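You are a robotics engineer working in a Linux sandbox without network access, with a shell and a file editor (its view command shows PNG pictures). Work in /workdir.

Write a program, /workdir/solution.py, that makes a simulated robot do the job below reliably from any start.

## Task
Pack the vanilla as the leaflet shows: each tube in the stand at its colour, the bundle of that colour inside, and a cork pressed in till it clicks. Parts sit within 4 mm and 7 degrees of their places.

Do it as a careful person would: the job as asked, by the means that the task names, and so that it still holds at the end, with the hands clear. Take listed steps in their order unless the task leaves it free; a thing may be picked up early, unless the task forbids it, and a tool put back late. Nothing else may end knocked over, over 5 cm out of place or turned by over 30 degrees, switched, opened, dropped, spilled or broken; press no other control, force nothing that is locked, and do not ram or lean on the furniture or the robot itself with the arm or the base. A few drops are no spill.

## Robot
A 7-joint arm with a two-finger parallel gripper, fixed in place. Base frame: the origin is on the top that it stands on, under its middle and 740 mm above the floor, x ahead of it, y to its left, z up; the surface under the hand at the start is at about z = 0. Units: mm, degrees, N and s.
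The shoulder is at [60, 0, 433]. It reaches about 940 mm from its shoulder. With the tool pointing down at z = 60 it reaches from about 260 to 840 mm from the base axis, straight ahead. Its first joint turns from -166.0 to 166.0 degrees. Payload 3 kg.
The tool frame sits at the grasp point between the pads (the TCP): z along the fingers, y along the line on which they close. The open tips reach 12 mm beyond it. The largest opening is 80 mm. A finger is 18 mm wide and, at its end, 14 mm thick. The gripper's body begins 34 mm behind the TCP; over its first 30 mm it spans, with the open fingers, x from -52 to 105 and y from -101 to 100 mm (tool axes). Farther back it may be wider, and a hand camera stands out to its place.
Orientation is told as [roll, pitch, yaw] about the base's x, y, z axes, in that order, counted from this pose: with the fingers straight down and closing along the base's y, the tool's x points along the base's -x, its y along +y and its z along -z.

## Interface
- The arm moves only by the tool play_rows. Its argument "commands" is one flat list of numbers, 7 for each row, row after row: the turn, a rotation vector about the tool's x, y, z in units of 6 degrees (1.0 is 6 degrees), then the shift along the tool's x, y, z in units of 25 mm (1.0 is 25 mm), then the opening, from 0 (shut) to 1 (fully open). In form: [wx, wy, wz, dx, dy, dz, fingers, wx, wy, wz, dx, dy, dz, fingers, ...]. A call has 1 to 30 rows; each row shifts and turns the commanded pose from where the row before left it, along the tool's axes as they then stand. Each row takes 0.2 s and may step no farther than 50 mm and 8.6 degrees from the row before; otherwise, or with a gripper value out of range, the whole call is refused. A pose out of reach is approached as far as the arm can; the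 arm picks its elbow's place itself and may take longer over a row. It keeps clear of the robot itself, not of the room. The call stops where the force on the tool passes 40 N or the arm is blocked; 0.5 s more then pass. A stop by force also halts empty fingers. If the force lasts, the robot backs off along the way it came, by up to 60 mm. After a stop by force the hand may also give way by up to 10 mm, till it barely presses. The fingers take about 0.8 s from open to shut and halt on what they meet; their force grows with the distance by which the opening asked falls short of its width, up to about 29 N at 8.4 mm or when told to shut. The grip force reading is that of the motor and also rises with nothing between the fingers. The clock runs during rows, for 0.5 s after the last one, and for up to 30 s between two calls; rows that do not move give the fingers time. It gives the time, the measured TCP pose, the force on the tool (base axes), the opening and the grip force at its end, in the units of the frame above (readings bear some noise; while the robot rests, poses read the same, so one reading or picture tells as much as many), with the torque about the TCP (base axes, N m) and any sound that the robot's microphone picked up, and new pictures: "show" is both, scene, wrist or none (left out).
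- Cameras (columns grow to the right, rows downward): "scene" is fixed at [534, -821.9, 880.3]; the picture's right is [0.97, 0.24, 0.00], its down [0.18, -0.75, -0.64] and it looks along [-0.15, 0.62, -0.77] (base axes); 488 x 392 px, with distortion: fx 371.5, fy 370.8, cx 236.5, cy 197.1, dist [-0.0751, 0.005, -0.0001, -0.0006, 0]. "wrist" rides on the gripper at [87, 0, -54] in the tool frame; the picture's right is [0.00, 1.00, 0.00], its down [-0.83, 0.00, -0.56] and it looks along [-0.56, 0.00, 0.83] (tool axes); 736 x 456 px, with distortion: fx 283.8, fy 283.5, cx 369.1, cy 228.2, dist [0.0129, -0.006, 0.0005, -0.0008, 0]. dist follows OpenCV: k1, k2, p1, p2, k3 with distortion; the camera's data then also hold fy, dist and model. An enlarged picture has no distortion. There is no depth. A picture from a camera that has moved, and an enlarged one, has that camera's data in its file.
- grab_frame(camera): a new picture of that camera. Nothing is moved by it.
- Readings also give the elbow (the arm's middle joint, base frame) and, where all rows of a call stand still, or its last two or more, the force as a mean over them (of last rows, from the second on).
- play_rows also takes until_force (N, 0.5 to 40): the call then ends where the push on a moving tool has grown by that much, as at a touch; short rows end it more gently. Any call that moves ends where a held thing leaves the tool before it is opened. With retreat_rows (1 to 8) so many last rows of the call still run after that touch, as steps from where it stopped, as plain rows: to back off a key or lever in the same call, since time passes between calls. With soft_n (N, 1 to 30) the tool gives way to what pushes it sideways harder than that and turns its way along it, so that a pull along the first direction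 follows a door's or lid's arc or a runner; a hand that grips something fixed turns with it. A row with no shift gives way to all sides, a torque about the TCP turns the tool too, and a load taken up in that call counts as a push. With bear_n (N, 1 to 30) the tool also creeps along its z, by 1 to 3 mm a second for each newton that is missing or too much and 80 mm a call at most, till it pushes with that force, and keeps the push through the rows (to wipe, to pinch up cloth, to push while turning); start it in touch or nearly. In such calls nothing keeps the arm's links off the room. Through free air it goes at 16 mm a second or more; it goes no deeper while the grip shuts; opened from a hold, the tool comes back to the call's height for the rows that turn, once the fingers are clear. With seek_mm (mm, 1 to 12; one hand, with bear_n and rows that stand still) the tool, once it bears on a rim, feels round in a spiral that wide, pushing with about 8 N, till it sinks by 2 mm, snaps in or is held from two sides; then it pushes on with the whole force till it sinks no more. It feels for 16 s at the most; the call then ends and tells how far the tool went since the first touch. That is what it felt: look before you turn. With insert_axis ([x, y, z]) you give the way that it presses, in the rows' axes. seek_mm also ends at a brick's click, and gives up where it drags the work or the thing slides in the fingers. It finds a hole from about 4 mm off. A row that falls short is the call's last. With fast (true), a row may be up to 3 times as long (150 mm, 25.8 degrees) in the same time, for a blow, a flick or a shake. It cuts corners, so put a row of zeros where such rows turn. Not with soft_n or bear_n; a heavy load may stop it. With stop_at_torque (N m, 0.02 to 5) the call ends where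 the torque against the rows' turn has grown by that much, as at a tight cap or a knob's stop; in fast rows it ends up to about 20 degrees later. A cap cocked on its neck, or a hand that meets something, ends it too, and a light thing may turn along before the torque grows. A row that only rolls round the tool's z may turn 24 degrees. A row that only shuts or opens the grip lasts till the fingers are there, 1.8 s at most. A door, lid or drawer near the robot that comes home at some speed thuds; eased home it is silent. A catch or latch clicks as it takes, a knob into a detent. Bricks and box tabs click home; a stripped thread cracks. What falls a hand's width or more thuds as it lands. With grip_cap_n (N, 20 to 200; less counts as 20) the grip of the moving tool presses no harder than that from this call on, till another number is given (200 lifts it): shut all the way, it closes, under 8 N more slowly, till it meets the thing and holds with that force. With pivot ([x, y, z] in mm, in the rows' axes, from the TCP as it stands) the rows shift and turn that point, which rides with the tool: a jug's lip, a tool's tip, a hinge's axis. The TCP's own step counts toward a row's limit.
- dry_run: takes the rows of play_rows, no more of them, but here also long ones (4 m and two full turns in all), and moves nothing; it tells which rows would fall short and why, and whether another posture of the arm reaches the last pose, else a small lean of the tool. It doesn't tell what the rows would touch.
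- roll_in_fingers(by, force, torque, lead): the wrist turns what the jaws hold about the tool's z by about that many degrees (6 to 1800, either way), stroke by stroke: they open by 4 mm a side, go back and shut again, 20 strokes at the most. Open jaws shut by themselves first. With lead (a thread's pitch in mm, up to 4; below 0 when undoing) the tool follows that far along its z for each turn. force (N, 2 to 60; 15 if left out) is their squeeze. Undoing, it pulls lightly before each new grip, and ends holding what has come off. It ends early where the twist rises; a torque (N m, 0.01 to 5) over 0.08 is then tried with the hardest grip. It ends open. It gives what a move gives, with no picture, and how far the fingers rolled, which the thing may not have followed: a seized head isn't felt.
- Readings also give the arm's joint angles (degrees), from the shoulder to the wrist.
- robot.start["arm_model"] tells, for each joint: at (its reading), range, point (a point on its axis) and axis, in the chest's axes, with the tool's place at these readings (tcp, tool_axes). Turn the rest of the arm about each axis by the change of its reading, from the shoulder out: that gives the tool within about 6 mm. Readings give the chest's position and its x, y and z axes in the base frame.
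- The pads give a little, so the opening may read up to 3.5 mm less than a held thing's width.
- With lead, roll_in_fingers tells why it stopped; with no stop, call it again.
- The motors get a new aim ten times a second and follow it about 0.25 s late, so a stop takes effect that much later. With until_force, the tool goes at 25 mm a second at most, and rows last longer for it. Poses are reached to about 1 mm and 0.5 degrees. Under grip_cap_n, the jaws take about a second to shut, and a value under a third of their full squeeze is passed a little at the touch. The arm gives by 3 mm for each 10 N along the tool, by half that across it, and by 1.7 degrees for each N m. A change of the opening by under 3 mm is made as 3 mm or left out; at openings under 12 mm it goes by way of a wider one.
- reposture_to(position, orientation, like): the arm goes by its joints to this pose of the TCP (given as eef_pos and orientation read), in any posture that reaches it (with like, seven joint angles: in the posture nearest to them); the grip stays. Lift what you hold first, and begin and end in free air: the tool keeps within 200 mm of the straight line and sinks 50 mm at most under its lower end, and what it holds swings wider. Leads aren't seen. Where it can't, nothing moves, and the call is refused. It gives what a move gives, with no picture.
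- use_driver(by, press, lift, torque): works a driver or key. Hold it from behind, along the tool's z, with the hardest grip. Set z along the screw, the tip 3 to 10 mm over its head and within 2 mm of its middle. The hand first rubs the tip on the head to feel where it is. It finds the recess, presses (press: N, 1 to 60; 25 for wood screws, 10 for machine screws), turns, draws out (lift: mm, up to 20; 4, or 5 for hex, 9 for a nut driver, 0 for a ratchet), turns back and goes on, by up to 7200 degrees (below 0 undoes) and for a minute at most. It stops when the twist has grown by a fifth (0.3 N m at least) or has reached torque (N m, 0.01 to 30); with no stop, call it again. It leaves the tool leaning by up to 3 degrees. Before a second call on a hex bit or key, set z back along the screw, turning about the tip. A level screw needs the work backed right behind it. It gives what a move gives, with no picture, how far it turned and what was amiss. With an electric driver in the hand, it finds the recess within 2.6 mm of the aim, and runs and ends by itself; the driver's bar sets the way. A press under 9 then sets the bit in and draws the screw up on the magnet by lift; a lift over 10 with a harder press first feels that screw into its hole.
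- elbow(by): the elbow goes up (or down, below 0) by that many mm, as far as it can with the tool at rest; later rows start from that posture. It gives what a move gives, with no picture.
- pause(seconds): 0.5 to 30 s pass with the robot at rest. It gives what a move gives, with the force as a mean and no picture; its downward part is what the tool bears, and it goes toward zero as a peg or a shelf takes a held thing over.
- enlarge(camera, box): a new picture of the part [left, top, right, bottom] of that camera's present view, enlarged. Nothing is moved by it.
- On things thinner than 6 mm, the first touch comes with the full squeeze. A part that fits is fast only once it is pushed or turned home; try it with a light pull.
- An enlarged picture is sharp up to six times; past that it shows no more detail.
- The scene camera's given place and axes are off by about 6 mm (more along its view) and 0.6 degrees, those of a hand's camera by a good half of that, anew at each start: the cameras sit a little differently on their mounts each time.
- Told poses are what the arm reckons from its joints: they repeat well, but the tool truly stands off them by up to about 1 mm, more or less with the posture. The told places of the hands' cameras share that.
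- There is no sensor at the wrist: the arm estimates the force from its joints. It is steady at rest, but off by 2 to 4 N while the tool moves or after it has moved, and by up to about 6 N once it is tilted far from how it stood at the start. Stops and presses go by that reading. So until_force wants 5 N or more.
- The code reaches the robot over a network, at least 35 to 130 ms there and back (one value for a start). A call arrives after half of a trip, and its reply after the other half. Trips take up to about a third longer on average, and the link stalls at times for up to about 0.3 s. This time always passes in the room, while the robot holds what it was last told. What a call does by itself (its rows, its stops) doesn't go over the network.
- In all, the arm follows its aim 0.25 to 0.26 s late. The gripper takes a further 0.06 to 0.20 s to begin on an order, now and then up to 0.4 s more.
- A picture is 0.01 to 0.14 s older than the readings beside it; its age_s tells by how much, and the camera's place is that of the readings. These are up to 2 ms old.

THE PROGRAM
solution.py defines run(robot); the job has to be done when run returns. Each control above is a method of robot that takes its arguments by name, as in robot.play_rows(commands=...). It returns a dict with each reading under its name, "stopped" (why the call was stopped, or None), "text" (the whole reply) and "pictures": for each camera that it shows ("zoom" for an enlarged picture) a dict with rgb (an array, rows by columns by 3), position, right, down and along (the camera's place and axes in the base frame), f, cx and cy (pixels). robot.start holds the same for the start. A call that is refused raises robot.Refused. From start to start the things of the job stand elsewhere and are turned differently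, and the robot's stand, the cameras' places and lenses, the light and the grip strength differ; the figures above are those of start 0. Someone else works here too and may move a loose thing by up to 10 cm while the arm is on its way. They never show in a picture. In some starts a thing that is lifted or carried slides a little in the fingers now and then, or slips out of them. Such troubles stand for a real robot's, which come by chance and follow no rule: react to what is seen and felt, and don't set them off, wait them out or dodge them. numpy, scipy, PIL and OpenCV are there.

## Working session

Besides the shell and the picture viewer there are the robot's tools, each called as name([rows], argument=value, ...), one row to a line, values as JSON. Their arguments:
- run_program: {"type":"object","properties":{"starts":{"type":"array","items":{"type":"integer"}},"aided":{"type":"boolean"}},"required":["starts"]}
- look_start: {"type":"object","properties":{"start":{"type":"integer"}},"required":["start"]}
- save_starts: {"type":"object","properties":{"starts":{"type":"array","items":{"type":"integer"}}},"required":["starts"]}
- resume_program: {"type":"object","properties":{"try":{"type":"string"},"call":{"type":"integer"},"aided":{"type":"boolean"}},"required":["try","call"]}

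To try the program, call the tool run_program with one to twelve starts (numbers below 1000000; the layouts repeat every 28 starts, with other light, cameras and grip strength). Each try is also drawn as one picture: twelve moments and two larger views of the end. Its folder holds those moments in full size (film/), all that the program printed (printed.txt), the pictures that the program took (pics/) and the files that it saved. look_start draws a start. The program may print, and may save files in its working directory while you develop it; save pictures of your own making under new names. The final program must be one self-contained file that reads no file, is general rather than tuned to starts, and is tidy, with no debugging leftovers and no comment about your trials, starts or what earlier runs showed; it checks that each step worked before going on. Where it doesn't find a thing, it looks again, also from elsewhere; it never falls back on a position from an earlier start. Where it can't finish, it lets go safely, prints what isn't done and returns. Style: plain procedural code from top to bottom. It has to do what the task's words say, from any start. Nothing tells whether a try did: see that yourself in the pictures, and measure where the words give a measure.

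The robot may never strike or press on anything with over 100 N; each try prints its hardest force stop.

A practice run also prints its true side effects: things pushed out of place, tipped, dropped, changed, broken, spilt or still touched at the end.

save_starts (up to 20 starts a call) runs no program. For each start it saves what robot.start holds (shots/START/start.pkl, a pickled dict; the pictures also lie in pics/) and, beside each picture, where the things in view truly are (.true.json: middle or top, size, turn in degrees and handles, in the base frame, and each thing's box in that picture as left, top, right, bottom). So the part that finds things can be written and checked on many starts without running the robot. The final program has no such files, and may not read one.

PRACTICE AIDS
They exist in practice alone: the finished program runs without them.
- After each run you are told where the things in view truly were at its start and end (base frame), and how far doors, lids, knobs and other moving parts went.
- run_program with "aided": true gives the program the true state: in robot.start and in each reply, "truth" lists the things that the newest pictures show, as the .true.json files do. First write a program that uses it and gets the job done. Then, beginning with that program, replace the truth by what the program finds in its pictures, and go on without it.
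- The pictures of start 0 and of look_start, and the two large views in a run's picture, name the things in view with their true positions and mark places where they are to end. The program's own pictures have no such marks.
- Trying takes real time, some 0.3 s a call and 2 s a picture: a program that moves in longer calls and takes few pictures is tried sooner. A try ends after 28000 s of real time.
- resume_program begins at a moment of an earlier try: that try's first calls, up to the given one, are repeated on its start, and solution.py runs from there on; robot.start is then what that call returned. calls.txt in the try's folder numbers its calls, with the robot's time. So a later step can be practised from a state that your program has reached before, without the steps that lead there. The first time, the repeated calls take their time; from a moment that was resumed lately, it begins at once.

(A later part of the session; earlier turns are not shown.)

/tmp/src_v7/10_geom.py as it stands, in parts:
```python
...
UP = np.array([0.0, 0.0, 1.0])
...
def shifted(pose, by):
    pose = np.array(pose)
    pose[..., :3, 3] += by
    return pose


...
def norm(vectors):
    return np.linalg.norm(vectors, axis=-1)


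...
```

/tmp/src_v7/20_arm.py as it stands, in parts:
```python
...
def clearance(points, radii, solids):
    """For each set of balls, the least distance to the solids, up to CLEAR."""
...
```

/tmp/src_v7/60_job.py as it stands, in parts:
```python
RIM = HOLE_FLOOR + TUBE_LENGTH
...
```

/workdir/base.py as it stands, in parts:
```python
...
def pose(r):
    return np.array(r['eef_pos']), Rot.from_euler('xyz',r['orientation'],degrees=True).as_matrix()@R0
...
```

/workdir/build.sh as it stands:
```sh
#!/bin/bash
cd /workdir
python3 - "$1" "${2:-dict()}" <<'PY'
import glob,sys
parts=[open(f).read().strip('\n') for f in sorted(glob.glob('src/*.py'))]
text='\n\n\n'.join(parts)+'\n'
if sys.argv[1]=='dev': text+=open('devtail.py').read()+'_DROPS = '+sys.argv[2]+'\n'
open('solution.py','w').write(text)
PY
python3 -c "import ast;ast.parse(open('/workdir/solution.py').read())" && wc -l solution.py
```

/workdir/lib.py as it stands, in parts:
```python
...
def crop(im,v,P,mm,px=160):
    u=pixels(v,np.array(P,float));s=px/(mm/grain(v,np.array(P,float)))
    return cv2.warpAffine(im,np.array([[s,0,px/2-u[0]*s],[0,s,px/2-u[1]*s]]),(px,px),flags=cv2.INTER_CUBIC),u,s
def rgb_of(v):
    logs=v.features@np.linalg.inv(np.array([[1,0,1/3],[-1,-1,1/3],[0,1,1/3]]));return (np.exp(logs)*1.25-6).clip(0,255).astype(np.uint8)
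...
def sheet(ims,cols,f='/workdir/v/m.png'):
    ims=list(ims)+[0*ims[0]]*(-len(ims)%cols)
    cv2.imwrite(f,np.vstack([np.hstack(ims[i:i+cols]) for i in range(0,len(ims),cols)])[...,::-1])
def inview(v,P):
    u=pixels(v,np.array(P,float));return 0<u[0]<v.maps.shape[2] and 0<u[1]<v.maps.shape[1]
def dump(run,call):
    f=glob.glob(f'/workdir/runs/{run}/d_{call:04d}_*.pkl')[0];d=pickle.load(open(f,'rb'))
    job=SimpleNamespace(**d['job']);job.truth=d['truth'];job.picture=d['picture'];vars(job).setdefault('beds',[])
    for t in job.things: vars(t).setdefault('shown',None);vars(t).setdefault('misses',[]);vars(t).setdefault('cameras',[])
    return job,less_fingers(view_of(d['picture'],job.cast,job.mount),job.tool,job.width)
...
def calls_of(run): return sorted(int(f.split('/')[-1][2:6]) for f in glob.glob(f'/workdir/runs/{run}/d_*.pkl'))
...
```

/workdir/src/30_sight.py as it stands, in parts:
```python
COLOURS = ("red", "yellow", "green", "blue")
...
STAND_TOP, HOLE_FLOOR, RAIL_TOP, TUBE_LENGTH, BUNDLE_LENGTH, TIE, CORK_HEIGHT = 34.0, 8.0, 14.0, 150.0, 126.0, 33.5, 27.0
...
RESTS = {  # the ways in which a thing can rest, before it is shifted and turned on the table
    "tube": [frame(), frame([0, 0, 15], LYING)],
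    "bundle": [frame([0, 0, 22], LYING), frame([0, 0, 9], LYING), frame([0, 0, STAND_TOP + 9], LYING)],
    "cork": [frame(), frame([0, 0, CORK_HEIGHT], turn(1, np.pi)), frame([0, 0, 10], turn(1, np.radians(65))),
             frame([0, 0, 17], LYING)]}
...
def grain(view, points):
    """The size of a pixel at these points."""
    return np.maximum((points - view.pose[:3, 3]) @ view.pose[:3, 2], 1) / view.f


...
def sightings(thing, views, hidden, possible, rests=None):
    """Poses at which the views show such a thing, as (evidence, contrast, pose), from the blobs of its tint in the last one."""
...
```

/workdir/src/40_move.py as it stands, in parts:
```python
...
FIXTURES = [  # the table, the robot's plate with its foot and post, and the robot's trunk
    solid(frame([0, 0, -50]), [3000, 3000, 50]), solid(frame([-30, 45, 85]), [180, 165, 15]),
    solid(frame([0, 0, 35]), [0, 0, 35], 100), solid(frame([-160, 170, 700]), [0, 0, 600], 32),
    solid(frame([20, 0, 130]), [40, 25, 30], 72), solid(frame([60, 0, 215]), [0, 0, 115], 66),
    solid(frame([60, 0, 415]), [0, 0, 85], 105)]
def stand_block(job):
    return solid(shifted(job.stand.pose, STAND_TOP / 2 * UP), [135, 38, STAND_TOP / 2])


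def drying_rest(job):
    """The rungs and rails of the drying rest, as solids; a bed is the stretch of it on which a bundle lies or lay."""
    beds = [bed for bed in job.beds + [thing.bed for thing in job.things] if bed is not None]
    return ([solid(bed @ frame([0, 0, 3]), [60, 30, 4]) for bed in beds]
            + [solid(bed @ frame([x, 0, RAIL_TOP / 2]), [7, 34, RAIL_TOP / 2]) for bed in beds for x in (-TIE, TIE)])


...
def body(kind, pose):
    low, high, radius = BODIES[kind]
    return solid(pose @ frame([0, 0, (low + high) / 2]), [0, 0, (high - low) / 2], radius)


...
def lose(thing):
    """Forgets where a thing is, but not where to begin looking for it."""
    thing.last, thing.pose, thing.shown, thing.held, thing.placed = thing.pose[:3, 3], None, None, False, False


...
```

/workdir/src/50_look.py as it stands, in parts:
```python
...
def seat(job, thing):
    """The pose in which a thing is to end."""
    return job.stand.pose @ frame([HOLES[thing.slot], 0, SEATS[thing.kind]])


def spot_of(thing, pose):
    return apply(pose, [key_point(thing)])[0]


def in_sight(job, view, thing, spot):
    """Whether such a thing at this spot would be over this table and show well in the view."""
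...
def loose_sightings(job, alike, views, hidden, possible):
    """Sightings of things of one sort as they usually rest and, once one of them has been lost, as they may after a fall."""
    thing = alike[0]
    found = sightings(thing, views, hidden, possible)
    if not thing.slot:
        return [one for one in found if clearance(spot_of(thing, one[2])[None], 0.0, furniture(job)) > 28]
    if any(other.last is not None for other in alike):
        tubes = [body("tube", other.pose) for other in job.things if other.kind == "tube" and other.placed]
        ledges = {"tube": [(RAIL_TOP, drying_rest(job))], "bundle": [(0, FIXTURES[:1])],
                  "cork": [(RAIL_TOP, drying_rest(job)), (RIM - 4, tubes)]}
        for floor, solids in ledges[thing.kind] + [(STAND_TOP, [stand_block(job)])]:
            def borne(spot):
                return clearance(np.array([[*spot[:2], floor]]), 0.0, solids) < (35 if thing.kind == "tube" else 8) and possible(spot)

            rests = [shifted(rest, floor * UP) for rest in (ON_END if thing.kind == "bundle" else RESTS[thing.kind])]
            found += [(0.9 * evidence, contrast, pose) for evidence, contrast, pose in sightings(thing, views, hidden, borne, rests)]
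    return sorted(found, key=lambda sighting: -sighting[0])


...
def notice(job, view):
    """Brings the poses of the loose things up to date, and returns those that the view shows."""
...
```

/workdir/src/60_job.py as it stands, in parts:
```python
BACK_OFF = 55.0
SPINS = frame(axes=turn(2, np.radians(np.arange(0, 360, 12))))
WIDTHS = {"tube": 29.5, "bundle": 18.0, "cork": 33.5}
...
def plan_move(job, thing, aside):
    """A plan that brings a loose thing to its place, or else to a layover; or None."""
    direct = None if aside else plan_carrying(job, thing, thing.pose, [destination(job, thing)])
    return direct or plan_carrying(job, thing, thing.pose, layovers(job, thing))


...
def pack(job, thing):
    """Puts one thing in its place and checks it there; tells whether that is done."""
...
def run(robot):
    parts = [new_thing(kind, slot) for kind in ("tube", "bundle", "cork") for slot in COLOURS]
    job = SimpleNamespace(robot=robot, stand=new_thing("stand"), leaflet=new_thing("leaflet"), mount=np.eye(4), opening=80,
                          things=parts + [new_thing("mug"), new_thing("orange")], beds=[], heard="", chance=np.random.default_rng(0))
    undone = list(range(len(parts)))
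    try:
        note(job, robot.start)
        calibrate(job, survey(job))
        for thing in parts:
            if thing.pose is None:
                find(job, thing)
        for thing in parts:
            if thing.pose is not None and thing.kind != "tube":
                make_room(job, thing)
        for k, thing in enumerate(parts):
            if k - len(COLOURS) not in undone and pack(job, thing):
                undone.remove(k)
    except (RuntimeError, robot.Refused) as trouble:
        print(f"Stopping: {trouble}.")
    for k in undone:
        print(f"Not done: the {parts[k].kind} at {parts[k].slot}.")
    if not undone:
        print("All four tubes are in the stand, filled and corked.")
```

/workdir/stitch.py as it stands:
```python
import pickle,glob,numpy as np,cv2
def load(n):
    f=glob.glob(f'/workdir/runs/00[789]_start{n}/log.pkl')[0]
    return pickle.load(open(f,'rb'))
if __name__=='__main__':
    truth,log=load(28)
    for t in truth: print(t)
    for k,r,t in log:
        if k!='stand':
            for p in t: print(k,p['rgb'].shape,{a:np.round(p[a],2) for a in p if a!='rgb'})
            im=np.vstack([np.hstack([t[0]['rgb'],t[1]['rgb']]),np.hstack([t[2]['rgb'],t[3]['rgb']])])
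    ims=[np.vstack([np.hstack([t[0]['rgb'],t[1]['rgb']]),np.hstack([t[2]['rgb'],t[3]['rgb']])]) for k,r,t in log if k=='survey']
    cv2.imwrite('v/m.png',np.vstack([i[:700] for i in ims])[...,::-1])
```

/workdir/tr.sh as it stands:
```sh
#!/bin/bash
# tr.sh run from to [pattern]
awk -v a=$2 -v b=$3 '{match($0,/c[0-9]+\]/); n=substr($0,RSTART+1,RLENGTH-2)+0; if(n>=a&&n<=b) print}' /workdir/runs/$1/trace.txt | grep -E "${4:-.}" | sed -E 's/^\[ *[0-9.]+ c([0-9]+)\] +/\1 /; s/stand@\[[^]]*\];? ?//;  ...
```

```bash
cd /workdir && cat tv.py; cat lib.py; cat devtail.py; ls runs/030_start58 | head -30
```

```text
import lib
from lib import *
def show(job,t): return t.pose is not None and (apply(t.pose,[np.mean(BODIES[t.kind][:2])*UP])[0].round(),t.pose[:3,2].round(2),round(t.evidence))
for run,c in (('030_start72',545),('030_start77',437)):
    job,v=dump(run,c);notice(job,v);t=[t for t in job.things if not t.placed][0];p=plan_move(job,t,False)
    print(run,p and (p.cost,p.grip[:3,3],p.tool[:3,2:].T.round(2),p.opening,p.goal.cost))
job,v=dump('030_start58',745);notice(job,v);print('mug',named(job,'mug')[0].pose)
for run,a,b,k in (('030_start58',558,600,9),('030_start71',221,270,5)):
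    job=None
    for c in [c for c in calls_of(run) if a<c<b]:
        j,v=dump(run,c);job=job or j;t=job.things[k];t0=time.time();s=notice(job,v);print(run,c,any(x is t for x in s),show(job,t),round(time.time()-t0,1))
    print([x for x in j.truth if t.kind in x['name']][:4]);p=t.pose is not None and plan_move(job,t,False);print(p and (p.cost,p.grip[:3,3],p.tool[:3,2:].T.round(2),p.opening,p.goal.cost))
job,v=dump('030_start59',679);t=job.things[11];measure_load(job,t,v)
print([(g.cost,bool(np.isfinite(plan_putting(job,t,g,t.grip,obstacles(job))[0]).any())) for g in layovers(job,t)][::3])
job,v=dump('030_start71',134);notice(job,v);t=job.things[2];S=strokes(job,t);print(len(S),[(p.round(),w.round()) for p,w in S][:12])
print([(x.name,x.pose[:3,3].round()) for x in job.things if x.pose is not None],job.leaflet.pose[:3,[0,3]].T.round(2))
import glob,pickle,time,sys
for _f in sorted(glob.glob('/workdir/src/*.py')): exec(compile(open(_f).read(),_f,'exec'))
from stitch import load
N=sorted(int(f.split('start')[1]) for f in glob.glob('/workdir/runs/00[78]_start*'))
SHOW=np.array([[255,0,0],[255,255,0],[0,200,0],[0,0,255],[140,0,140],[80,20,60],[0,0,0],[255,255,255],[255,140,0],[170,130,80],[90,110,120],[0,0,0],[0,0,0],[0,0,0],[0,0,0],[0,0,0],[0,0,0]],np.float32)
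def tint_image(v): return np.einsum('kij,kc->ijc',np.nan_to_num(v.maps),SHOW).clip(0,255).astype(np.uint8)
def Thing(kind,colour=None,pose=None): return SimpleNamespace(kind=kind,colour=colour,pose=pose,held=False)
def layout(n):
    import os
    if not os.path.exists('/tmp/layouts.pkl'):
        import json
        A={k:{} for k in range(28)}
        def add(k,L):
            for t in L: A[k].setdefault((t['name'],tuple(t['centre'])),t)
        for k in range(28):
            for f in glob.glob(f'/workdir/shots/{k}/**/*.true.json',recursive=True):
                j=json.load(open(f));add(k,j if isinstance(j,list) else j.get('things',j.get('truth')))
        for m in N: add(m%28,load(m)[0])
        pickle.dump({k:list(v.values()) for k,v in A.items()},open('/tmp/layouts.pkl','wb'))
    return pickle.load(open('/tmp/layouts.pkl','rb'))[n%28]
def tool_of(r): return frame(r['eef_pos'],Rotation.from_euler('xyz',r['orientation'],degrees=True).as_matrix()@DOWN_AXES)
def crop(im,v,P,mm,px=160):
    u=pixels(v,np.array(P,float));s=px/(mm/grain(v,np.array(P,float)))
    return cv2.warpAffine(im,np.array([[s,0,px/2-u[0]*s],[0,s,px/2-u[1]*s]]),(px,px),flags=cv2.INTER_CUBIC),u,s
def rgb_of(v):
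    logs=v.features@np.linalg.inv(np.array([[1,0,1/3],[-1,-1,1/3],[0,1,1/3]]));return (np.exp(logs)*1.25-6).clip(0,255).astype(np.uint8)
def overlay(im,v,thing,mm=120,px=200,P=None):
    P=apply(thing.pose,[key_point(thing)])[0] if P is None else P
    c,u,s=crop(im,v,P,mm,px);pts,out,L,t=outline(thing,thing.pose[None],v.pose[:3,3])
    for p,l in zip((pixels(v,pts[0])-u)*s+px/2,L[0]):
        if l>.02: cv2.circle(c,tuple(int(a) for a in (p*8).clip(-9999,9999)),8,(0,255,255),-1,cv2.LINE_AA,3)
    return c
def sheet(ims,cols,f='/workdir/v/m.png'):
    ims=list(ims)+[0*ims[0]]*(-len(ims)%cols)
    cv2.imwrite(f,np.vstack([np.hstack(ims[i:i+cols]) for i in range(0,len(ims),cols)])[...,::-1])
def inview(v,P):
    u=pixels(v,np.array(P,float));return 0<u[0]<v.maps.shape[2] and 0<u[1]<v.maps.shape[1]
def dump(run,call):
    f=glob.glob(f'/workdir/runs/{run}/d_{call:04d}_*.pkl')[0];d=pickle.load(open(f,'rb'))
    job=SimpleNamespace(**d['job']);job.truth=d['truth'];job.picture=d['picture'];vars(job).setdefault('beds',[])
    for t in job.things: vars(t).setdefault('shown',None);vars(t).setdefault('misses',[]);vars(t).setdefault('cameras',[])
    return job,less_fingers(view_of(d['picture'],job.cast,job.mount),job.tool,job.width)
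def named(job,name): return [t for t in job.things if t.name==name]
def calls_of(run): return sorted(int(f.split('/')[-1][2:6]) for f in glob.glob(f'/workdir/runs/{run}/d_*.pkl'))
def fine_image(v): return (np.nan_to_num(np.stack([v.maps[-2],v.maps[-2]-v.maps[-3],v.maps[-3]],-1))*255).clip(0,255).astype(np.uint8)

def shots_of(run):
    import json
    from PIL import Image
    fs=sorted(glob.glob(f'/workdir/runs/{run}/pics/*_zoom.json'));T=[]
    for f in fs:
        j=json.load(open(f));j['rgb']=np.array(Image.open(f[:-4]+'png').convert('RGB'));T.append(j)
    return [stitched(T[k:k+4]) for k in range(0,len(T)-3,4)]


# ---------------- dev tail (not part of the final program)
import time as _time, pickle as _pickle, traceback as _tb
_L = open('trace.txt', 'w')
_S = SimpleNamespace(clock=0, depth=0, truth=[], n=0, job=None, pics=0, t0=0, dropped=0)
def _say(*a):
    print(f'[{_S.clock:6.1f} c{_S.n}]', '  ' * _S.depth, *a, file=_L, flush=True)
def _r(v, d=1): return np.round(np.asarray(v, float), d).tolist()
class _Robot:
    def __init__(self, robot):
        self.r = robot; self.start = robot.start; self.Refused = robot.Refused
    def __getattr__(self, name):
        f = getattr(self.r, name)
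        def g(**k):
            if _S.clock - _S.t0 > _DROPS.get('limit', 1700) or _time.process_time() > 700: raise KeyboardInterrupt('too long')
            try:
                rep = f(**k)
            except self.Refused as e:
                _say('   !refused', name, _r(np.degrees(_S.job.q), 0), '->', _r(k.get('like', 0), 0), e)
                raise
            _S.n += 1
            _S.clock = rep.get('clock', _S.clock)
            if rep.get('truth'): _S.truth = rep['truth']
            if rep.get('stopped') or rep.get('heard'):
                _say(f'   !{name}', 'stopped:', rep.get('stopped'), 'heard:', rep.get('heard'), 'F', rep.get('contact_force'), 'pos', rep.get('eef_pos'), 'w', rep.get('gripper_width'))
            held = [t for t in _S.job.things if t.held] if _S.job else []
            if held and name in ('play_rows', 'reposture_to') and rep['gripper_width'] > 6 and _S.job.opening == 0:
                t = held[0]
                if not hasattr(t, 'drop'): t.drop = _S.rng.choice([1, 2, 2, 3, 3, 4, 5]) if _S.rng.random() < _DROPS.get(t.kind, 0) and _S.dropped < _DROPS.get('most', 2) else -1
                t.drop -= 1
                if t.drop == 0:
                    self.r.play_rows(commands=[0, 0, 0, 0, 0, 0, (rep['gripper_width'] + 14) / 80]); rep = self.r.play_rows(commands=[0.] * 7); _S.n += 2
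                    _S.dropped += 1
                    _say('   !TEST DROP', t.name, rep['eef_pos']); print('drop', t.name, _r(rep['eef_pos'], 0))
            if name == 'grab_frame':
                _S.pics += 1; _S.picture = rep['pictures'][k['camera']]
            return rep
        return g
def _mid(t): return apply(t.pose, [np.mean(BODIES[t.kind][:2]) * UP])[0]
def _err(t):
    if t.pose is None: return f'{t.name}:?'
    c = [np.array(x['centre'], float) for x in _S.truth if t.kind in x['name'] and (t.colour is None or t.colour in x['name'])]
    m = _mid(t) if t.kind != 'stand' else t.pose[:3, 3] + 17 * UP
    if not c: return f'{t.name}@{_r(m,0)}'
    e = min((m - x for x in c), key=norm)
    return f'{t.name}@{_r(m,0)}' + (f't{np.degrees(np.arccos(np.clip(t.pose[2,2],-1,1))):.0f}' if t.kind in ('cork','tube') and t.pose[2,2] < .97 else '') + (f' e{_r(e)}' if norm(e) > 2 else '')
def _dump(tag, **k):
    job = _S.job
    state = {a: b for a, b in vars(job).items() if a != 'robot'}
    _pickle.dump(dict(job=state, truth=_S.truth, **k), open(f'd_{_S.n:04d}_{tag}.pkl', 'wb'))
def _wrap(name, post=None):
    f = globals()[name]
    def g(job, *a, **k):
        _S.job = job
        who = ' '.join(x.name for x in a if hasattr(x, 'name'))
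        t0 = _time.process_time()
        if post is None: _say(name, who)
        _S.depth += post is None
        try:
            out = f(job, *a, **k)
        except Exception as e:
            _S.depth -= post is None
            _say(name, who, 'RAISED', repr(e))
            raise
        _S.depth -= post is None
        if post: _say(name, who, post(job, out, *a), f'({_time.process_time() - t0:.1f}s)')
        return out
    globals()[name] = g
for _n in 'survey calibrate inspect find take put hover press recover set_aside pack confirm let_go clear_way push lies_home'.split(): _wrap(_n)
def _snap_post(job, out):
    _dump('snap', picture=_S.picture)
    return f'tool {_r(job.tool[:3,3],0)} z {_r(job.tool[:3,2],2)}'
_wrap('snap', _snap_post)
_wrap('notice', lambda job, out, v: '; '.join(_err(t) for t in [job.stand] + out))
_wrap('measure_load', lambda job, out, t, v: f'{out} {_err(t)} grip {_r(t.grip[:3,3])} rot {_r(np.degrees(rotation_vector(t.grip[:3,:3] @ DOWN_AXES)))} axis {_r(t.pose[:3,2],3)}')
_wrap('shows_seated', lambda job, out, t, v: str(out))
_wrap('plan_move', lambda job, p, t, *a: 'None' if p is None else f'cost {p.cost:.1f} final {p.goal.final} to {_r(p.goal.pose[:3,3],0)} up {p.goal.pose[2,2]:.1f} grip {_r(p.grip[:3,3])} lean {_r(np.degrees(rotation_vector(p.grip[:3,:3] @ DOWN_AXES)))} open {p.opening} q {_r(np.degrees(p.entry),0)}')
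_wrap('travel', lambda job, out, q: f'{out} qerr {np.degrees(np.abs(job.q - q).max()):.1f} tool {_r(job.tool[:3,3],0)} w {job.width}')
_wrap('glide', lambda job, out, goal, *a: f'{out} to {_r(goal[:3,3])} off {_r(job.tool[:3,3] - goal[:3,3])} push {job.thrust} w {job.width}')
_wrap('set_fingers', lambda job, out, o: f'{o} -> {job.width}')
_hover = hover
def hover(job, thing, goal):
    tool = _hover(job, thing, goal)
    if goal.final and not hasattr(thing, 'near'):
        thing.near = _S.rng.random() < _DROPS.get('near', {}).get(thing.kind, 0)
        if thing.near:
            beds = [b for b in job.beds if b is not None]
            if thing.kind == 'cork' and beds and _S.rng.random() < .5:
                p = shifted(frame(beds[_S.rng.integers(len(beds))][:3, 3]), [*_S.rng.normal(0, 18, 2), 22])
                travel_to_best(job, *plan_putting(job, thing, SimpleNamespace(pose=p, mouth=20, lowest=0, final=False, cost=0), thing.grip, obstacles(job)))
            else:
                for _ in range(40):
                    by = np.array([*_S.rng.normal(0, 22, 2), _S.rng.uniform(0, 50)])
                    if norm(by[:2]) > 12 and hand_clearance(np.array([shifted(job.tool, s * by) for s in (.5, 1)]), hand_shape(job.width + 14, load_shape(job)), obstacles(job)).min() > 3:
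                        glide(job, shifted(job.tool, by), 10); break
            job.robot.play_rows(commands=[0, 0, 0, 0, 0, 0, (job.width + 14) / 80])
            _say('   !TEST DROP', thing.name, _r(_mid(thing), 0)); print('drop', thing.name, _r(_mid(thing), 0))
            play(job, np.zeros((1, 6)))
    return tool
_run = run
def _resume(robot):
    job = _S.job = SimpleNamespace(**_pickle.load(open(_DROPS['resume'], 'rb'))['job'], robot=robot)
    vars(job).setdefault('beds', [])
    for t in job.things:
        t.misses, t.drop, t.shown, t.cameras = [], -1, None, []
        if t.held: lose(t)
    note(job, robot.start); job.opening = job.width
    for t in [t for t in job.things[:12] if not t.placed][:_DROPS.get('count', 1)]: print(t.name, pack(job, t))
def _dog(*a):
    raise KeyboardInterrupt('watchdog')
def run(robot):
    try:
        import signal
        signal.signal(signal.SIGVTALRM, _dog); signal.setitimer(signal.ITIMER_VIRTUAL, 800)
    except Exception as e:
        _say('no watchdog', e)
    _S.rng = np.random.default_rng(int(sum(robot.start['eef_pos']) * 10) + int(robot.start['joint angles'][0] * 10 + 2000) + sum(int(p['rgb'].sum()) for p in robot.start['pictures'].values()))
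    _S.t0 = _S.clock = robot.start['clock']
    try:
        (_resume if 'resume' in _DROPS else _run)(_Robot(robot))
    except BaseException:
        _tb.print_exc(file=_L); _L.flush()
        print('CRASH', _tb.format_exc()[-400:])
    _say('end', 'pictures', _S.pics, 'cpu', round(_time.process_time()))
    import resource; print('clock', _S.clock, 'calls', _S.n, 'pictures', _S.pics, 'MB', resource.getrusage(0).ru_maxrss // 1024)
calls.txt
d_0027_snap.pkl
d_0032_snap.pkl
d_0039_snap.pkl
d_0042_snap.pkl
d_0047_snap.pkl
d_0056_snap.pkl
d_0064_snap.pkl
d_0068_snap.pkl
d_0073_snap.pkl
d_0080_snap.pkl
d_0083_snap.pkl
d_0088_snap.pkl
d_0092_snap.pkl
d_0096_snap.pkl
d_0105_snap.pkl
d_0113_snap.pkl
d_0118_snap.pkl
d_0123_snap.pkl
d_0130_snap.pkl
d_0133_snap.pkl
d_0138_snap.pkl
d_0142_snap.pkl
d_0148_snap.pkl
d_0159_snap.pkl
d_0168_snap.pkl
d_0172_snap.pkl
d_0176_snap.pkl
d_0183_snap.pkl
d_0186_snap.pkl
```

```bash
cd /workdir && export OMP_NUM_THREADS=1 OPENBLAS_NUM_THREADS=1 && W=210 ./tr.sh 030_start58 535 640 'DROP|RAISED|notice|measure|snap|!|press|lies|shows' | head -60
cat > tr1.py <<'E'
from lib import *
run='030_start58'
ims=[]
for c in [c for c in calls_of(run) if 545<c<610]:
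    j,v=dump(run,c);t=j.things[9]
    P=seat(j,t)[:3,3]+25*UP
    ims.append(crop(rgb_of(v),v,P,140,240)[0])
    print(c,[ (x['centre'],x.get('size')) for x in j.truth if 'cork' in x['name'] and x['centre'][2]>100],inview(v,P),round(float(grain(v,P)),2))
sheet(ims[:12],6)
E
timeout 200 python3 tr1.py
```

```text
537 snap  tool [350,470,292] z [-0.12,0.12,-0.99]
537 notice  cork@[422,557,14]
537 shows_seated cork False
541 snap  tool [323,592,268] z [-0.09,-0.15,-0.98]
541 notice  cork@[422,557,14]
541 shows_seated cork False
547 snap  tool [260,482,342] z [-0.02,-0.03,-1]
547 notice  cork@[422,557,14]
547 shows_seated cork False
551 snap  tool [248,572,251] z [0.12,-0.12,-0.98]
551 notice  cork@[422,557,14]
551 shows_seated cork False
557 snap  tool [359,490,284] z [-0.15,0.09,-0.99]
557 notice  cork@[422,557,14]
557 shows_seated cork False
560 snap  tool [368,491,318] z [-0.1,0.03,-0.99]
560 notice  cork@[422,557,14]
566 snap  tool [153,519,318] z [0.11,0,-0.99]
566 notice  cork@[352,94,13] e[1.5,-2.6,0.5]
569 snap  tool [244,408,318] z [0.1,-0.03,-0.99]
569 notice  cork@[352,94,13] e[1.5,-2.6,0.5]; cork@[422,557,14]; orange@[595,64,36]
573 snap  tool [246,708,318] z [0.1,-0.03,-0.99]
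573 notice  cork@[352,94,13] e[1.5,-2.6,0.5]
580 snap  tool [165,410,318] z [-0.1,-0.03,-0.99]
580 notice 
583 snap  tool [156,627,318] z [-0.09,0.05,-0.99]
583 notice 
587 snap  tool [442,25,318] z [-0.09,0.05,-0.99]
587 notice  cork@[352,94,13] e[1.5,-2.6,0.5]; cork@[422,557,14]
593 snap  tool [267,830,284] z [0.17,0.3,-0.94]
593 notice 
599 snap  tool [102,249,283] z [-0.09,-0.33,-0.94]
599 notice  cork@[352,94,13] e[1.5,-2.6,0.5]
604 snap  tool [501,71,318] z [0.08,0.08,-0.99]
604 notice  cork@[352,94,13] e[1.5,-2.6,0.5]; cork@[422,557,14]
608 snap  tool [108,815,283] z [-0.09,0.33,-0.94]
608 notice 
614 snap  tool [291,625,318] z [-0.03,-0.1,-0.99]
614 notice  cork@[422,558,14]; cork@[352,94,13] e[1.5,-2.6,0.5]
617 snap  tool [455,408,318] z [-0.1,-0.03,-0.99]
617 notice  cork@[423,557,14]; cork@[352,94,13] e[1.5,-2.6,0.5]; orange@[607,61,36]
621 snap  tool [446,625,317] z [-0.09,0.05,-0.99]
621 notice  cork@[422,557,14]
626 snap  tool [17,357,334] z [-0.09,-0.05,-0.99]
626 notice  cork@[352,94,13] e[1.5,-2.6,0.5]; orange@[631,39,36]
630 snap  tool [-44,653,318] z [0.1,0.03,-0.99]
630 notice 
634 snap  tool [319,185,318] z [0.02,-0.1,-0.99]
634 notice  cork@[352,94,13] e[1.5,-2.6,0.5]
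639 snap  tool [353,807,283] z [0,0.34,-0.94]
639 notice 
547 [([266.0, 520.0, 171.0], [34.0, 34.0, 27.0]), ([235.0, 459.0, 159.0], [34.0, 34.0, 27.0])] True 0.89
551 [([266.0, 520.0, 171.0], [34.0, 34.0, 27.0]), ([235.0, 459.0, 159.0], [34.0, 34.0, 27.0])] True 0.64
557 [([266.0, 520.0, 171.0], [34.0, 34.0, 27.0]), ([235.0, 459.0, 159.0], [34.0, 34.0, 27.0])] True 0.84
560 [([266.0, 520.0, 171.0], [34.0, 34.0, 27.0]), ([235.0, 459.0, 159.0], [34.0, 34.0, 27.0])] True 0.96
566 [([266.0, 520.0, 171.0], [34.0, 34.0, 27.0]), ([235.0, 459.0, 159.0], [34.0, 34.0, 27.0])] True 0.96
569 [([266.0, 520.0, 171.0], [34.0, 34.0, 27.0]), ([235.0, 459.0, 159.0], [34.0, 34.0, 27.0])] True 0.69
573 [([266.0, 520.0, 171.0], [34.0, 34.0, 27.0]), ([235.0, 459.0, 159.0], [34.0, 34.0, 27.0])] True 0.86
580 [([266.0, 520.0, 171.0], [34.0, 34.0, 27.0]), ([235.0, 459.0, 159.0], [34.0, 34.0, 27.0])] False 0.43
583 [([266.0, 520.0, 171.0], [34.0, 34.0, 27.0]), ([235.0, 459.0, 159.0], [34.0, 34.0, 27.0])] False 0.38
587 [([266.0, 520.0, 171.0], [34.0, 34.0, 27.0]), ([235.0, 459.0, 159.0], [34.0, 34.0, 27.0])] True 1.63
593 [([266.0, 520.0, 171.0], [34.0, 34.0, 27.0]), ([235.0, 459.0, 159.0], [34.0, 34.0, 27.0])] False 0.0
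599 [([266.0, 520.0, 171.0], [34.0, 34.0, 27.0]), ([235.0, 459.0, 159.0], [34.0, 34.0, 27.0])] False 0.0
604 [([266.0, 520.0, 171.0], [34.0, 34.0, 27.0]), ([235.0, 459.0, 159.0], [34.0, 34.0, 27.0])] False 1.04
608 [([266.0, 520.0, 171.0], [34.0, 34.0, 27.0]), ([235.0, 459.0, 159.0], [34.0, 34.0, 27.0])] False 0.0
```

View /workdir/v/m.png

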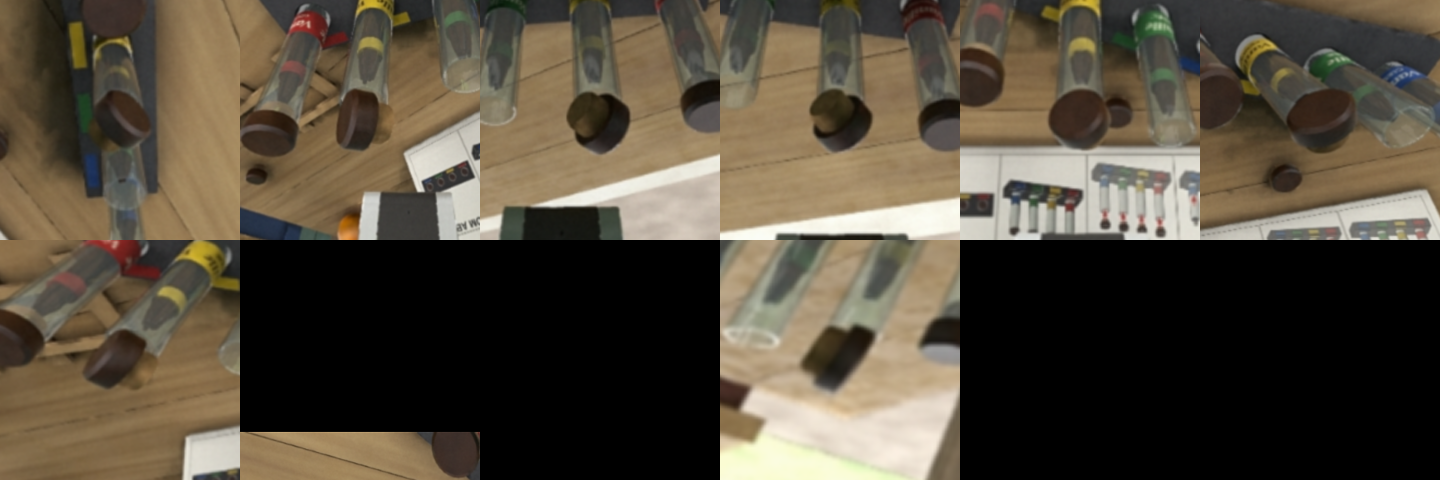

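```bash
cd /workdir && export OMP_NUM_THREADS=1 OPENBLAS_NUM_THREADS=1 && cat > tr2.py <<'E'
from lib import *
run='030_start58'
for c in (551,560,566,569,573):
    job,v=dump(run,c);t=job.things[9];
    if t.placed: lose(t)
    alike=[x for x in job.things if x.kind=='cork' and not x.placed]
    P=np.array([266,520,171.])
    hidden=[job.stand]+[x for x in job.things if x.placed]
    print(c,'placed',t.placed,t.last,'in_sight',in_sight(job,v,t,P))
    F=loose_sightings(job,alike,[v],hidden,lambda s:in_sight(job,v,t,s))
    print('  ',[(round(e,1),round(k,2),spot_of(t,p).round().tolist(),p[:3,2].round(2).tolist()) for e,k,p in F][:5])
    F=sightings(t,[v],hidden,lambda s:norm(s-P)<40,[shifted(r,(RIM-4)*UP) for r in RESTS['cork']])
    print('  ',[(round(e,1),round(k,2),spot_of(t,p).round().tolist(),p[:3,2].round(2).tolist()) for e,k,p in F][:5])
E
timeout 300 python3 tr2.py
```

```text
551 placed False [262.3502376  518.12771638 146.        ] in_sight True
   [(np.float64(36.8), np.float64(0.66), [419.0, 558.0, 19.0], [0.0, 0.0, 1.0]), (np.float64(25.1), np.float64(0.56), [422.0, 557.0, 18.0], [-0.87, 0.27, 0.42]), (np.float64(16.8), np.float64(0.51), [429.0, 555.0, 8.0], [0.0, 0.0, -1.0]), (np.float64(15.8), np.float64(0.51), [356.0, 79.0, 8.0], [0.0, 0.0, -1.0]), (np.float64(14.5), np.float64(0.47), [431.0, 554.0, 17.0], [-0.95, 0.32, 0.0])]
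   [(np.float64(11.8), np.float64(0.45), [259.0, 518.0, 172.0], [0.56, 0.71, 0.42]), (np.float64(9.4), np.float64(0.4), [254.0, 517.0, 173.0], [0.0, 0.0, 1.0]), (np.float64(2.4), np.float64(0.33), [259.0, 516.0, 171.0], [0.4, 0.92, 0.0]), (np.float64(0.1), np.float64(0.3), [261.0, 509.0, 162.0], [0.0, 0.0, -1.0])]
560 placed False [262.42871109 518.82337216 146.        ] in_sight True
   [(np.float64(45.2), np.float64(0.65), [422.0, 557.0, 19.0], [0.0, 0.0, 1.0]), (np.float64(35.9), np.float64(0.72), [422.0, 559.0, 18.0], [0.06, -0.9, 0.42]), (np.float64(20.7), np.float64(0.73), [422.0, 556.0, 17.0], [0.31, -0.95, 0.0]), (np.float64(17.5), np.float64(0.48), [76.0, 570.0, 19.0], [0.0, 0.0, 1.0]), (np.float64(15.1), np.float64(0.46), [421.0, 562.0, 8.0], [0.0, 0.0, -1.0])]
   [(np.float64(16.3), np.float64(0.55), [257.0, 517.0, 172.0], [-0.8, -0.43, 0.42]), (np.float64(-6.3), np.float64(0.24), [268.0, 517.0, 173.0], [0.0, 0.0, 1.0])]
566 placed False [262.42871109 518.82337216 146.        ] in_sight True
   [(np.float64(29.2), np.float64(0.6), [350.0, 98.0, 19.0], [0.0, 0.0, 1.0]), (np.float64(23.9), np.float64(0.52), [349.0, 98.0, 18.0], [-0.47, 0.78, 0.42]), (np.float64(12.5), np.float64(0.46), [355.0, 90.0, 8.0], [0.0, 0.0, -1.0]), (np.float64(10.9), np.float64(0.42), [354.0, 92.0, 17.0], [-0.68, 0.73, 0.0]), (np.float64(8.2), np.float64(0.41), [261.0, 518.0, 171.0], [-0.97, -0.23, 0.0])]
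   [(np.float64(9.2), np.float64(0.41), [261.0, 518.0, 171.0], [-0.97, -0.23, 0.0]), (np.float64(8.6), np.float64(0.39), [261.0, 519.0, 172.0], [-0.83, -0.35, 0.42]), (np.float64(5.6), np.float64(0.37), [269.0, 518.0, 162.0], [0.0, 0.0, -1.0]), (np.float64(-3.6), np.float64(0.26), [260.0, 517.0, 173.0], [0.0, 0.0, 1.0])]
569 placed False [262.42871109 518.82337216 146.        ] in_sight True
   [(np.float64(43.4), np.float64(0.74), [350.0, 98.0, 19.0], [0.0, 0.0, 1.0]), (np.float64(32.2), np.float64(0.61), [421.0, 557.0, 19.0], [0.0, 0.0, 1.0]), (np.float64(23.6), np.float64(0.51), [352.0, 96.0, 18.0], [-0.54, 0.73, 0.42]), (np.float64(22.7), np.float64(0.53), [424.0, 558.0, 18.0], [-0.86, -0.28, 0.42]), (np.float64(17.2), np.float64(0.5), [430.0, 561.0, 17.0], [-0.87, -0.49, 0.0])]
   [(np.float64(18.6), np.float64(0.51), [263.0, 519.0, 172.0], [-0.84, -0.34, 0.42]), (np.float64(15.9), np.float64(0.49), [261.0, 519.0, 171.0], [-0.95, -0.33, 0.0]), (np.float64(9.9), np.float64(0.42), [267.0, 523.0, 162.0], [0.0, 0.0, -1.0]), (np.float64(0.8), np.float64(0.31), [289.0, 497.0, 171.0], [0.51, -0.86, 0.0]), (np.float64(-1.8), np.float64(0.27), [303.0, 510.0, 172.0], [0.88, -0.22, 0.42])]
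573 placed False [262.42871109 518.82337216 146.        ] in_sight True
   [(np.float64(20.4), np.float64(0.52), [350.0, 98.0, 19.0], [0.0, 0.0, 1.0]), (np.float64(16.6), np.float64(0.49), [352.0, 93.0, 17.0], [-0.58, 0.82, 0.0]), (np.float64(15.9), np.float64(0.6), [261.0, 518.0, 171.0], [0.91, 0.41, 0.0]), (np.float64(13.1), np.float64(0.48), [356.0, 78.0, 8.0], [0.0, 0.0, -1.0]), (np.float64(12.1), np.float64(0.44), [352.0, 333.0, 33.0], [0.0, 0.0, 1.0])]
   [(np.float64(17.7), np.float64(0.6), [261.0, 518.0, 171.0], [0.91, 0.41, 0.0]), (np.float64(9.0), np.float64(0.41), [258.0, 518.0, 172.0], [0.68, 0.6, 0.42]), (np.float64(-6.8), np.float64(0.23), [256.0, 512.0, 173.0], [0.0, 0.0, 1.0])]
```

```bash
cd /workdir && export OMP_NUM_THREADS=1 OPENBLAS_NUM_THREADS=1 && cat > tr3.py <<'E'
from lib import *
import os
part=int(sys.argv[1]);n=0;t0=time.time()
runs=sorted(os.path.basename(r) for r in glob.glob('/workdir/runs/030_*')+glob.glob('/workdir/runs/026_*'))[part::2]
for run in runs:
    for c in calls_of(run)[::-2][:22]:
        if time.time()-t0>200: break
        job,v=dump(run,c)
        tubes=[body('tube',x.pose) for x in job.things if x.kind=='tube' and x.placed]
        alike=[x for x in job.things if x.kind=='cork' and not x.placed and not x.held]
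        if len(tubes)<4 or not alike: continue
        t=alike[0];n+=1
        hidden=[job.stand]+[x for x in job.things if x.placed]
        F=sightings(t,[v],hidden,lambda s:clearance(np.array([[*s[:2],RIM-4]]),0.0,tubes)<8 and in_sight(job,v,t,s),[shifted(r,(RIM-4)*UP) for r in RESTS['cork']])
        for e,k,p in F[:1]:
            if e>12 and k>0.45:
                d=min([norm(np.array(x['centre'])-spot_of(t,p)) for x in job.truth if 'cork' in x['name']]+[999])
                print(run,c,round(e,1),round(k,2),spot_of(t,p).round(),p[2,2].round(2),'true dist',round(d),'holding',any(x.held for x in job.things))
print('views',n)
E
(timeout 280 python3 tr3.py 0 > /tmp/a.txt 2>&1 & timeout 280 python3 tr3.py 1 > /tmp/b.txt 2>&1; wait); cat /tmp/a.txt /tmp/b.txt
```

```text
026_start48 540 25.4 0.56 [296. 226. 173.] 1.0 true dist 15 holding False
026_start48 527 13.5 0.47 [301. 218. 171.] 0.0 true dist 11 holding False
026_start48 483 35.0 0.61 [307. 224. 173.] 1.0 true dist 13 holding False
026_start48 473 18.1 0.48 [299. 228. 173.] 1.0 true dist 14 holding False
026_start48 396 14.8 0.53 [281. 349. 172.] 0.42 true dist 29 holding True
026_start73 673 27.9 0.77 [464. -52. 173.] 1.0 true dist 16 holding False
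026_start73 616 18.9 0.51 [468. -64. 171.] 0.0 true dist 10 holding False
026_start73 609 17.5 0.47 [475. -61. 173.] 1.0 true dist 15 holding False
030_start58 736 12.4 0.47 [259. 517. 172.] 0.42 true dist 8 holding False
030_start58 617 22.5 0.58 [263. 519. 171.] 0.0 true dist 4 holding False
030_start58 569 18.6 0.51 [263. 519. 172.] 0.42 true dist 4 holding False
030_start58 560 16.3 0.55 [257. 517. 172.] 0.42 true dist 10 holding False
030_start58 512 18.9 0.71 [255. 518. 171.] 0.0 true dist 12 holding True
030_start74 448 14.8 0.63 [354.  92. 162.] -1.0 true dist 5 holding True
views 124
026_start45 522 24.5 0.81 [463. -69. 173.] 1.0 true dist 15 holding False
026_start45 515 35.6 0.57 [467. -63. 173.] 1.0 true dist 12 holding False
026_start45 506 16.9 0.47 [464. -52. 173.] 1.0 true dist 15 holding False
026_start45 466 13.6 0.48 [462. -56. 162.] -1.0 true dist 7 holding False
026_start45 460 20.0 0.5 [474. -61. 173.] 1.0 true dist 15 holding False
026_start49 358 14.9 0.6 [385. 318. 172.] 0.42 true dist 12 holding True
026_start55 481 31.5 0.6 [378. 287. 173.] 1.0 true dist 13 holding False
026_start55 373 19.6 0.49 [374. 290. 173.] 1.0 true dist 14 holding False
030_start56 597 14.3 0.53 [457. -70. 173.] 1.0 true dist 12 holding True
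views 141
```

```bash
cd /workdir && export OMP_NUM_THREADS=1 OPENBLAS_NUM_THREADS=1 && python3 - <<'E'
import re
p='src/50_look.py';s=open(p).read()
old=s[s.index("        tubes = [body(\"tube\", other.pose)"):s.index("            def borne(spot):")]
new='''        low_ledge = (0, FIXTURES[:1]) if thing.kind == "bundle" else (RAIL_TOP, drying_rest(job))
        for floor, solids in (low_ledge, (STAND_TOP, [stand_block(job)])):
'''
s=s.replace(old,new);open(p,'w').write(s)
p='src/60_job.py';s=open(p).read()
old='''        for k, thing in enumerate(parts):
            if k - len(COLOURS) not in undone and pack(job, thing):
                undone.remove(k)
'''
new='''        for kind in PART_KINDS:
            for k in 2 * [k for k in undone if parts[k].kind == kind]:
                if k in undone and k - len(COLOURS) not in undone and pack(job, parts[k]):
                    undone.remove(k)
'''
assert old in s
s=s.replace(old,new).replace('for kind in ("tube", "bundle", "cork") for slot','for kind in PART_KINDS for slot').replace('BACK_OFF = 55.0\n','PART_KINDS = ("tube", "bundle", "cork")\nBACK_OFF = 55.0\n',1)
open(p,'w').write(s)
E
sed -n '/^def loose_sightings/,/^def from_two/p' src/50_look.py
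cat > tr4.py <<'E'
from lib import *
job,v=dump('030_start71',134);notice(job,v);t=job.things[2]
print([(x.name,x.pose[:3,3].round().tolist()) for x in job.things if x.pose is not None],job.leaflet.pose[:3,[0,3]].T.round(2),job.stand.pose[:3,[0,3]].T.round(2))
print(t.name,t.pose.round(2));print([(x['name'],x['centre']) for x in job.truth])
t0=time.time();p=plan_move(job,t,False);print(p and p.cost,time.time()-t0)
cv2.imwrite('v/m.png',rgb_of(v)[...,::-1])
E
timeout 200 python3 tr4.py
```

```text
def loose_sightings(job, alike, views, hidden, possible):
    """Sightings of things of one sort as they usually rest and, once one of them has been lost, as they may after a fall."""
    thing = alike[0]
    found = sightings(thing, views, hidden, possible)
    if not thing.slot:
        return [one for one in found if clearance(spot_of(thing, one[2])[None], 0.0, furniture(job)) > 28]
    if any(other.last is not None for other in alike):
        low_ledge = (0, FIXTURES[:1]) if thing.kind == "bundle" else (RAIL_TOP, drying_rest(job))
        for floor, solids in (low_ledge, (STAND_TOP, [stand_block(job)])):
            def borne(spot):
                return clearance(np.array([[*spot[:2], floor]]), 0.0, solids) < (35 if thing.kind == "tube" else 8) and possible(spot)

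            rests = [shifted(rest, floor * UP) for rest in (ON_END if thing.kind == "bundle" else RESTS[thing.kind])]
            found += [(0.9 * evidence, contrast, pose) for evidence, contrast, pose in sightings(thing, views, hidden, borne, rests)]
    return sorted(found, key=lambda sighting: -sighting[0])


def from_two_views(job, thing, pose, view):
[('red tube', [316.0, 627.0, 8.0]), ('yellow tube', [333.0, 563.0, 8.0]), ('green tube', [396.0, 549.0, 15.0]), ('blue tube', [364.0, 826.0, 0.0]), ('red bundle', [294.0, 226.0, 22.0]), ('yellow bundle', [309.0, 328.0, 22.0]), ('green bundle', [287.0, 175.0, 22.0]), ('blue bundle', [302.0, 277.0, 22.0]), ('cork', [186.0, 318.0, 0.0]), ('cork', [140.0, 599.0, -0.0]), ('cork', [346.0, 64.0, -0.0]), ('cork', [231.0, 502.0, 0.0]), ('mug', [508.0, 806.0, -0.0]), ('orange', [604.0, 58.0, 0.0])] [[-5.0000e-02 -1.0000e+00  0.0000e+00]
 [ 4.4853e+02  4.7499e+02 -0.0000e+00]] [[ 2.5000e-01 -9.7000e-01  0.0000e+00]
 [ 3.4085e+02  5.3087e+02  0.0000e+00]]
green tube [[-0.0000e+00 -9.7000e-01  2.4000e-01  3.9562e+02]
 [-1.0000e-02  2.4000e-01  9.7000e-01  5.4922e+02]
 [-1.0000e+00  0.0000e+00 -1.0000e-02  1.4590e+01]
 [ 0.0000e+00  0.0000e+00  0.0000e+00  1.0000e+00]]
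[('vanilla stand', [341.0, 531.0, 17.0]), ('red label tube', [317.0, 627.0, 83.0]), ('red tied vanilla bundle', [293.0, 226.0, 22.0]), ('yellow label tube', [333.0, 564.0, 83.0]), ('yellow tied vanilla bundle', [309.0, 328.0, 22.0]), ('green label tube', [414.0, 621.0, 15.0]), ('green tied vanilla bundle', [285.0, 174.0, 22.0]), ('blue label tube', [366.0, 827.0, 75.0]), ('blue tied vanilla bundle', [301.0, 277.0, 22.0]), ('cork stopper', [231.0, 502.0, 13.0]), ('cork stopper', [185.0, 318.0, 13.0]), ('cork stopper', [141.0, 600.0, 13.0]), ('cork stopper', [348.0, 62.0, 13.0]), ('vanilla leaflet', [544.0, 469.0, 133.0]), ('drying rest', [297.0, 251.0, 7.0])]
None 7.801284551620483
```

View /workdir/v/m.png

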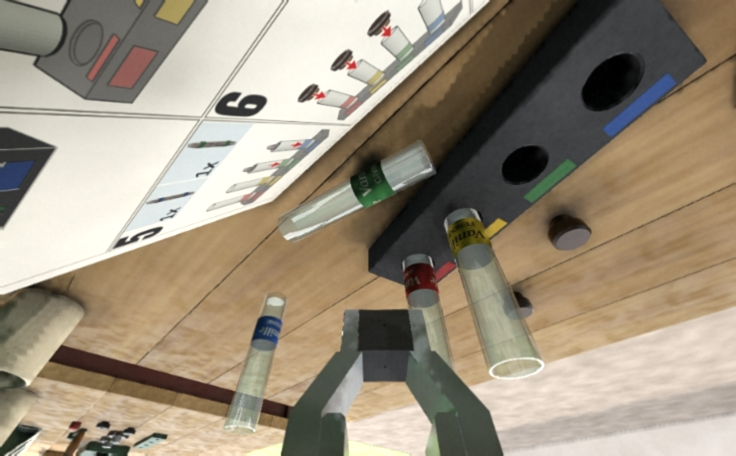

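```bash
cd /workdir && ./build.sh dev "dict(tube=.05,bundle=.1,cork=.1,most=2,near=dict(tube=.2,bundle=.2,cork=.4),limit=2600)"
```

```text
1626 solution.py
```

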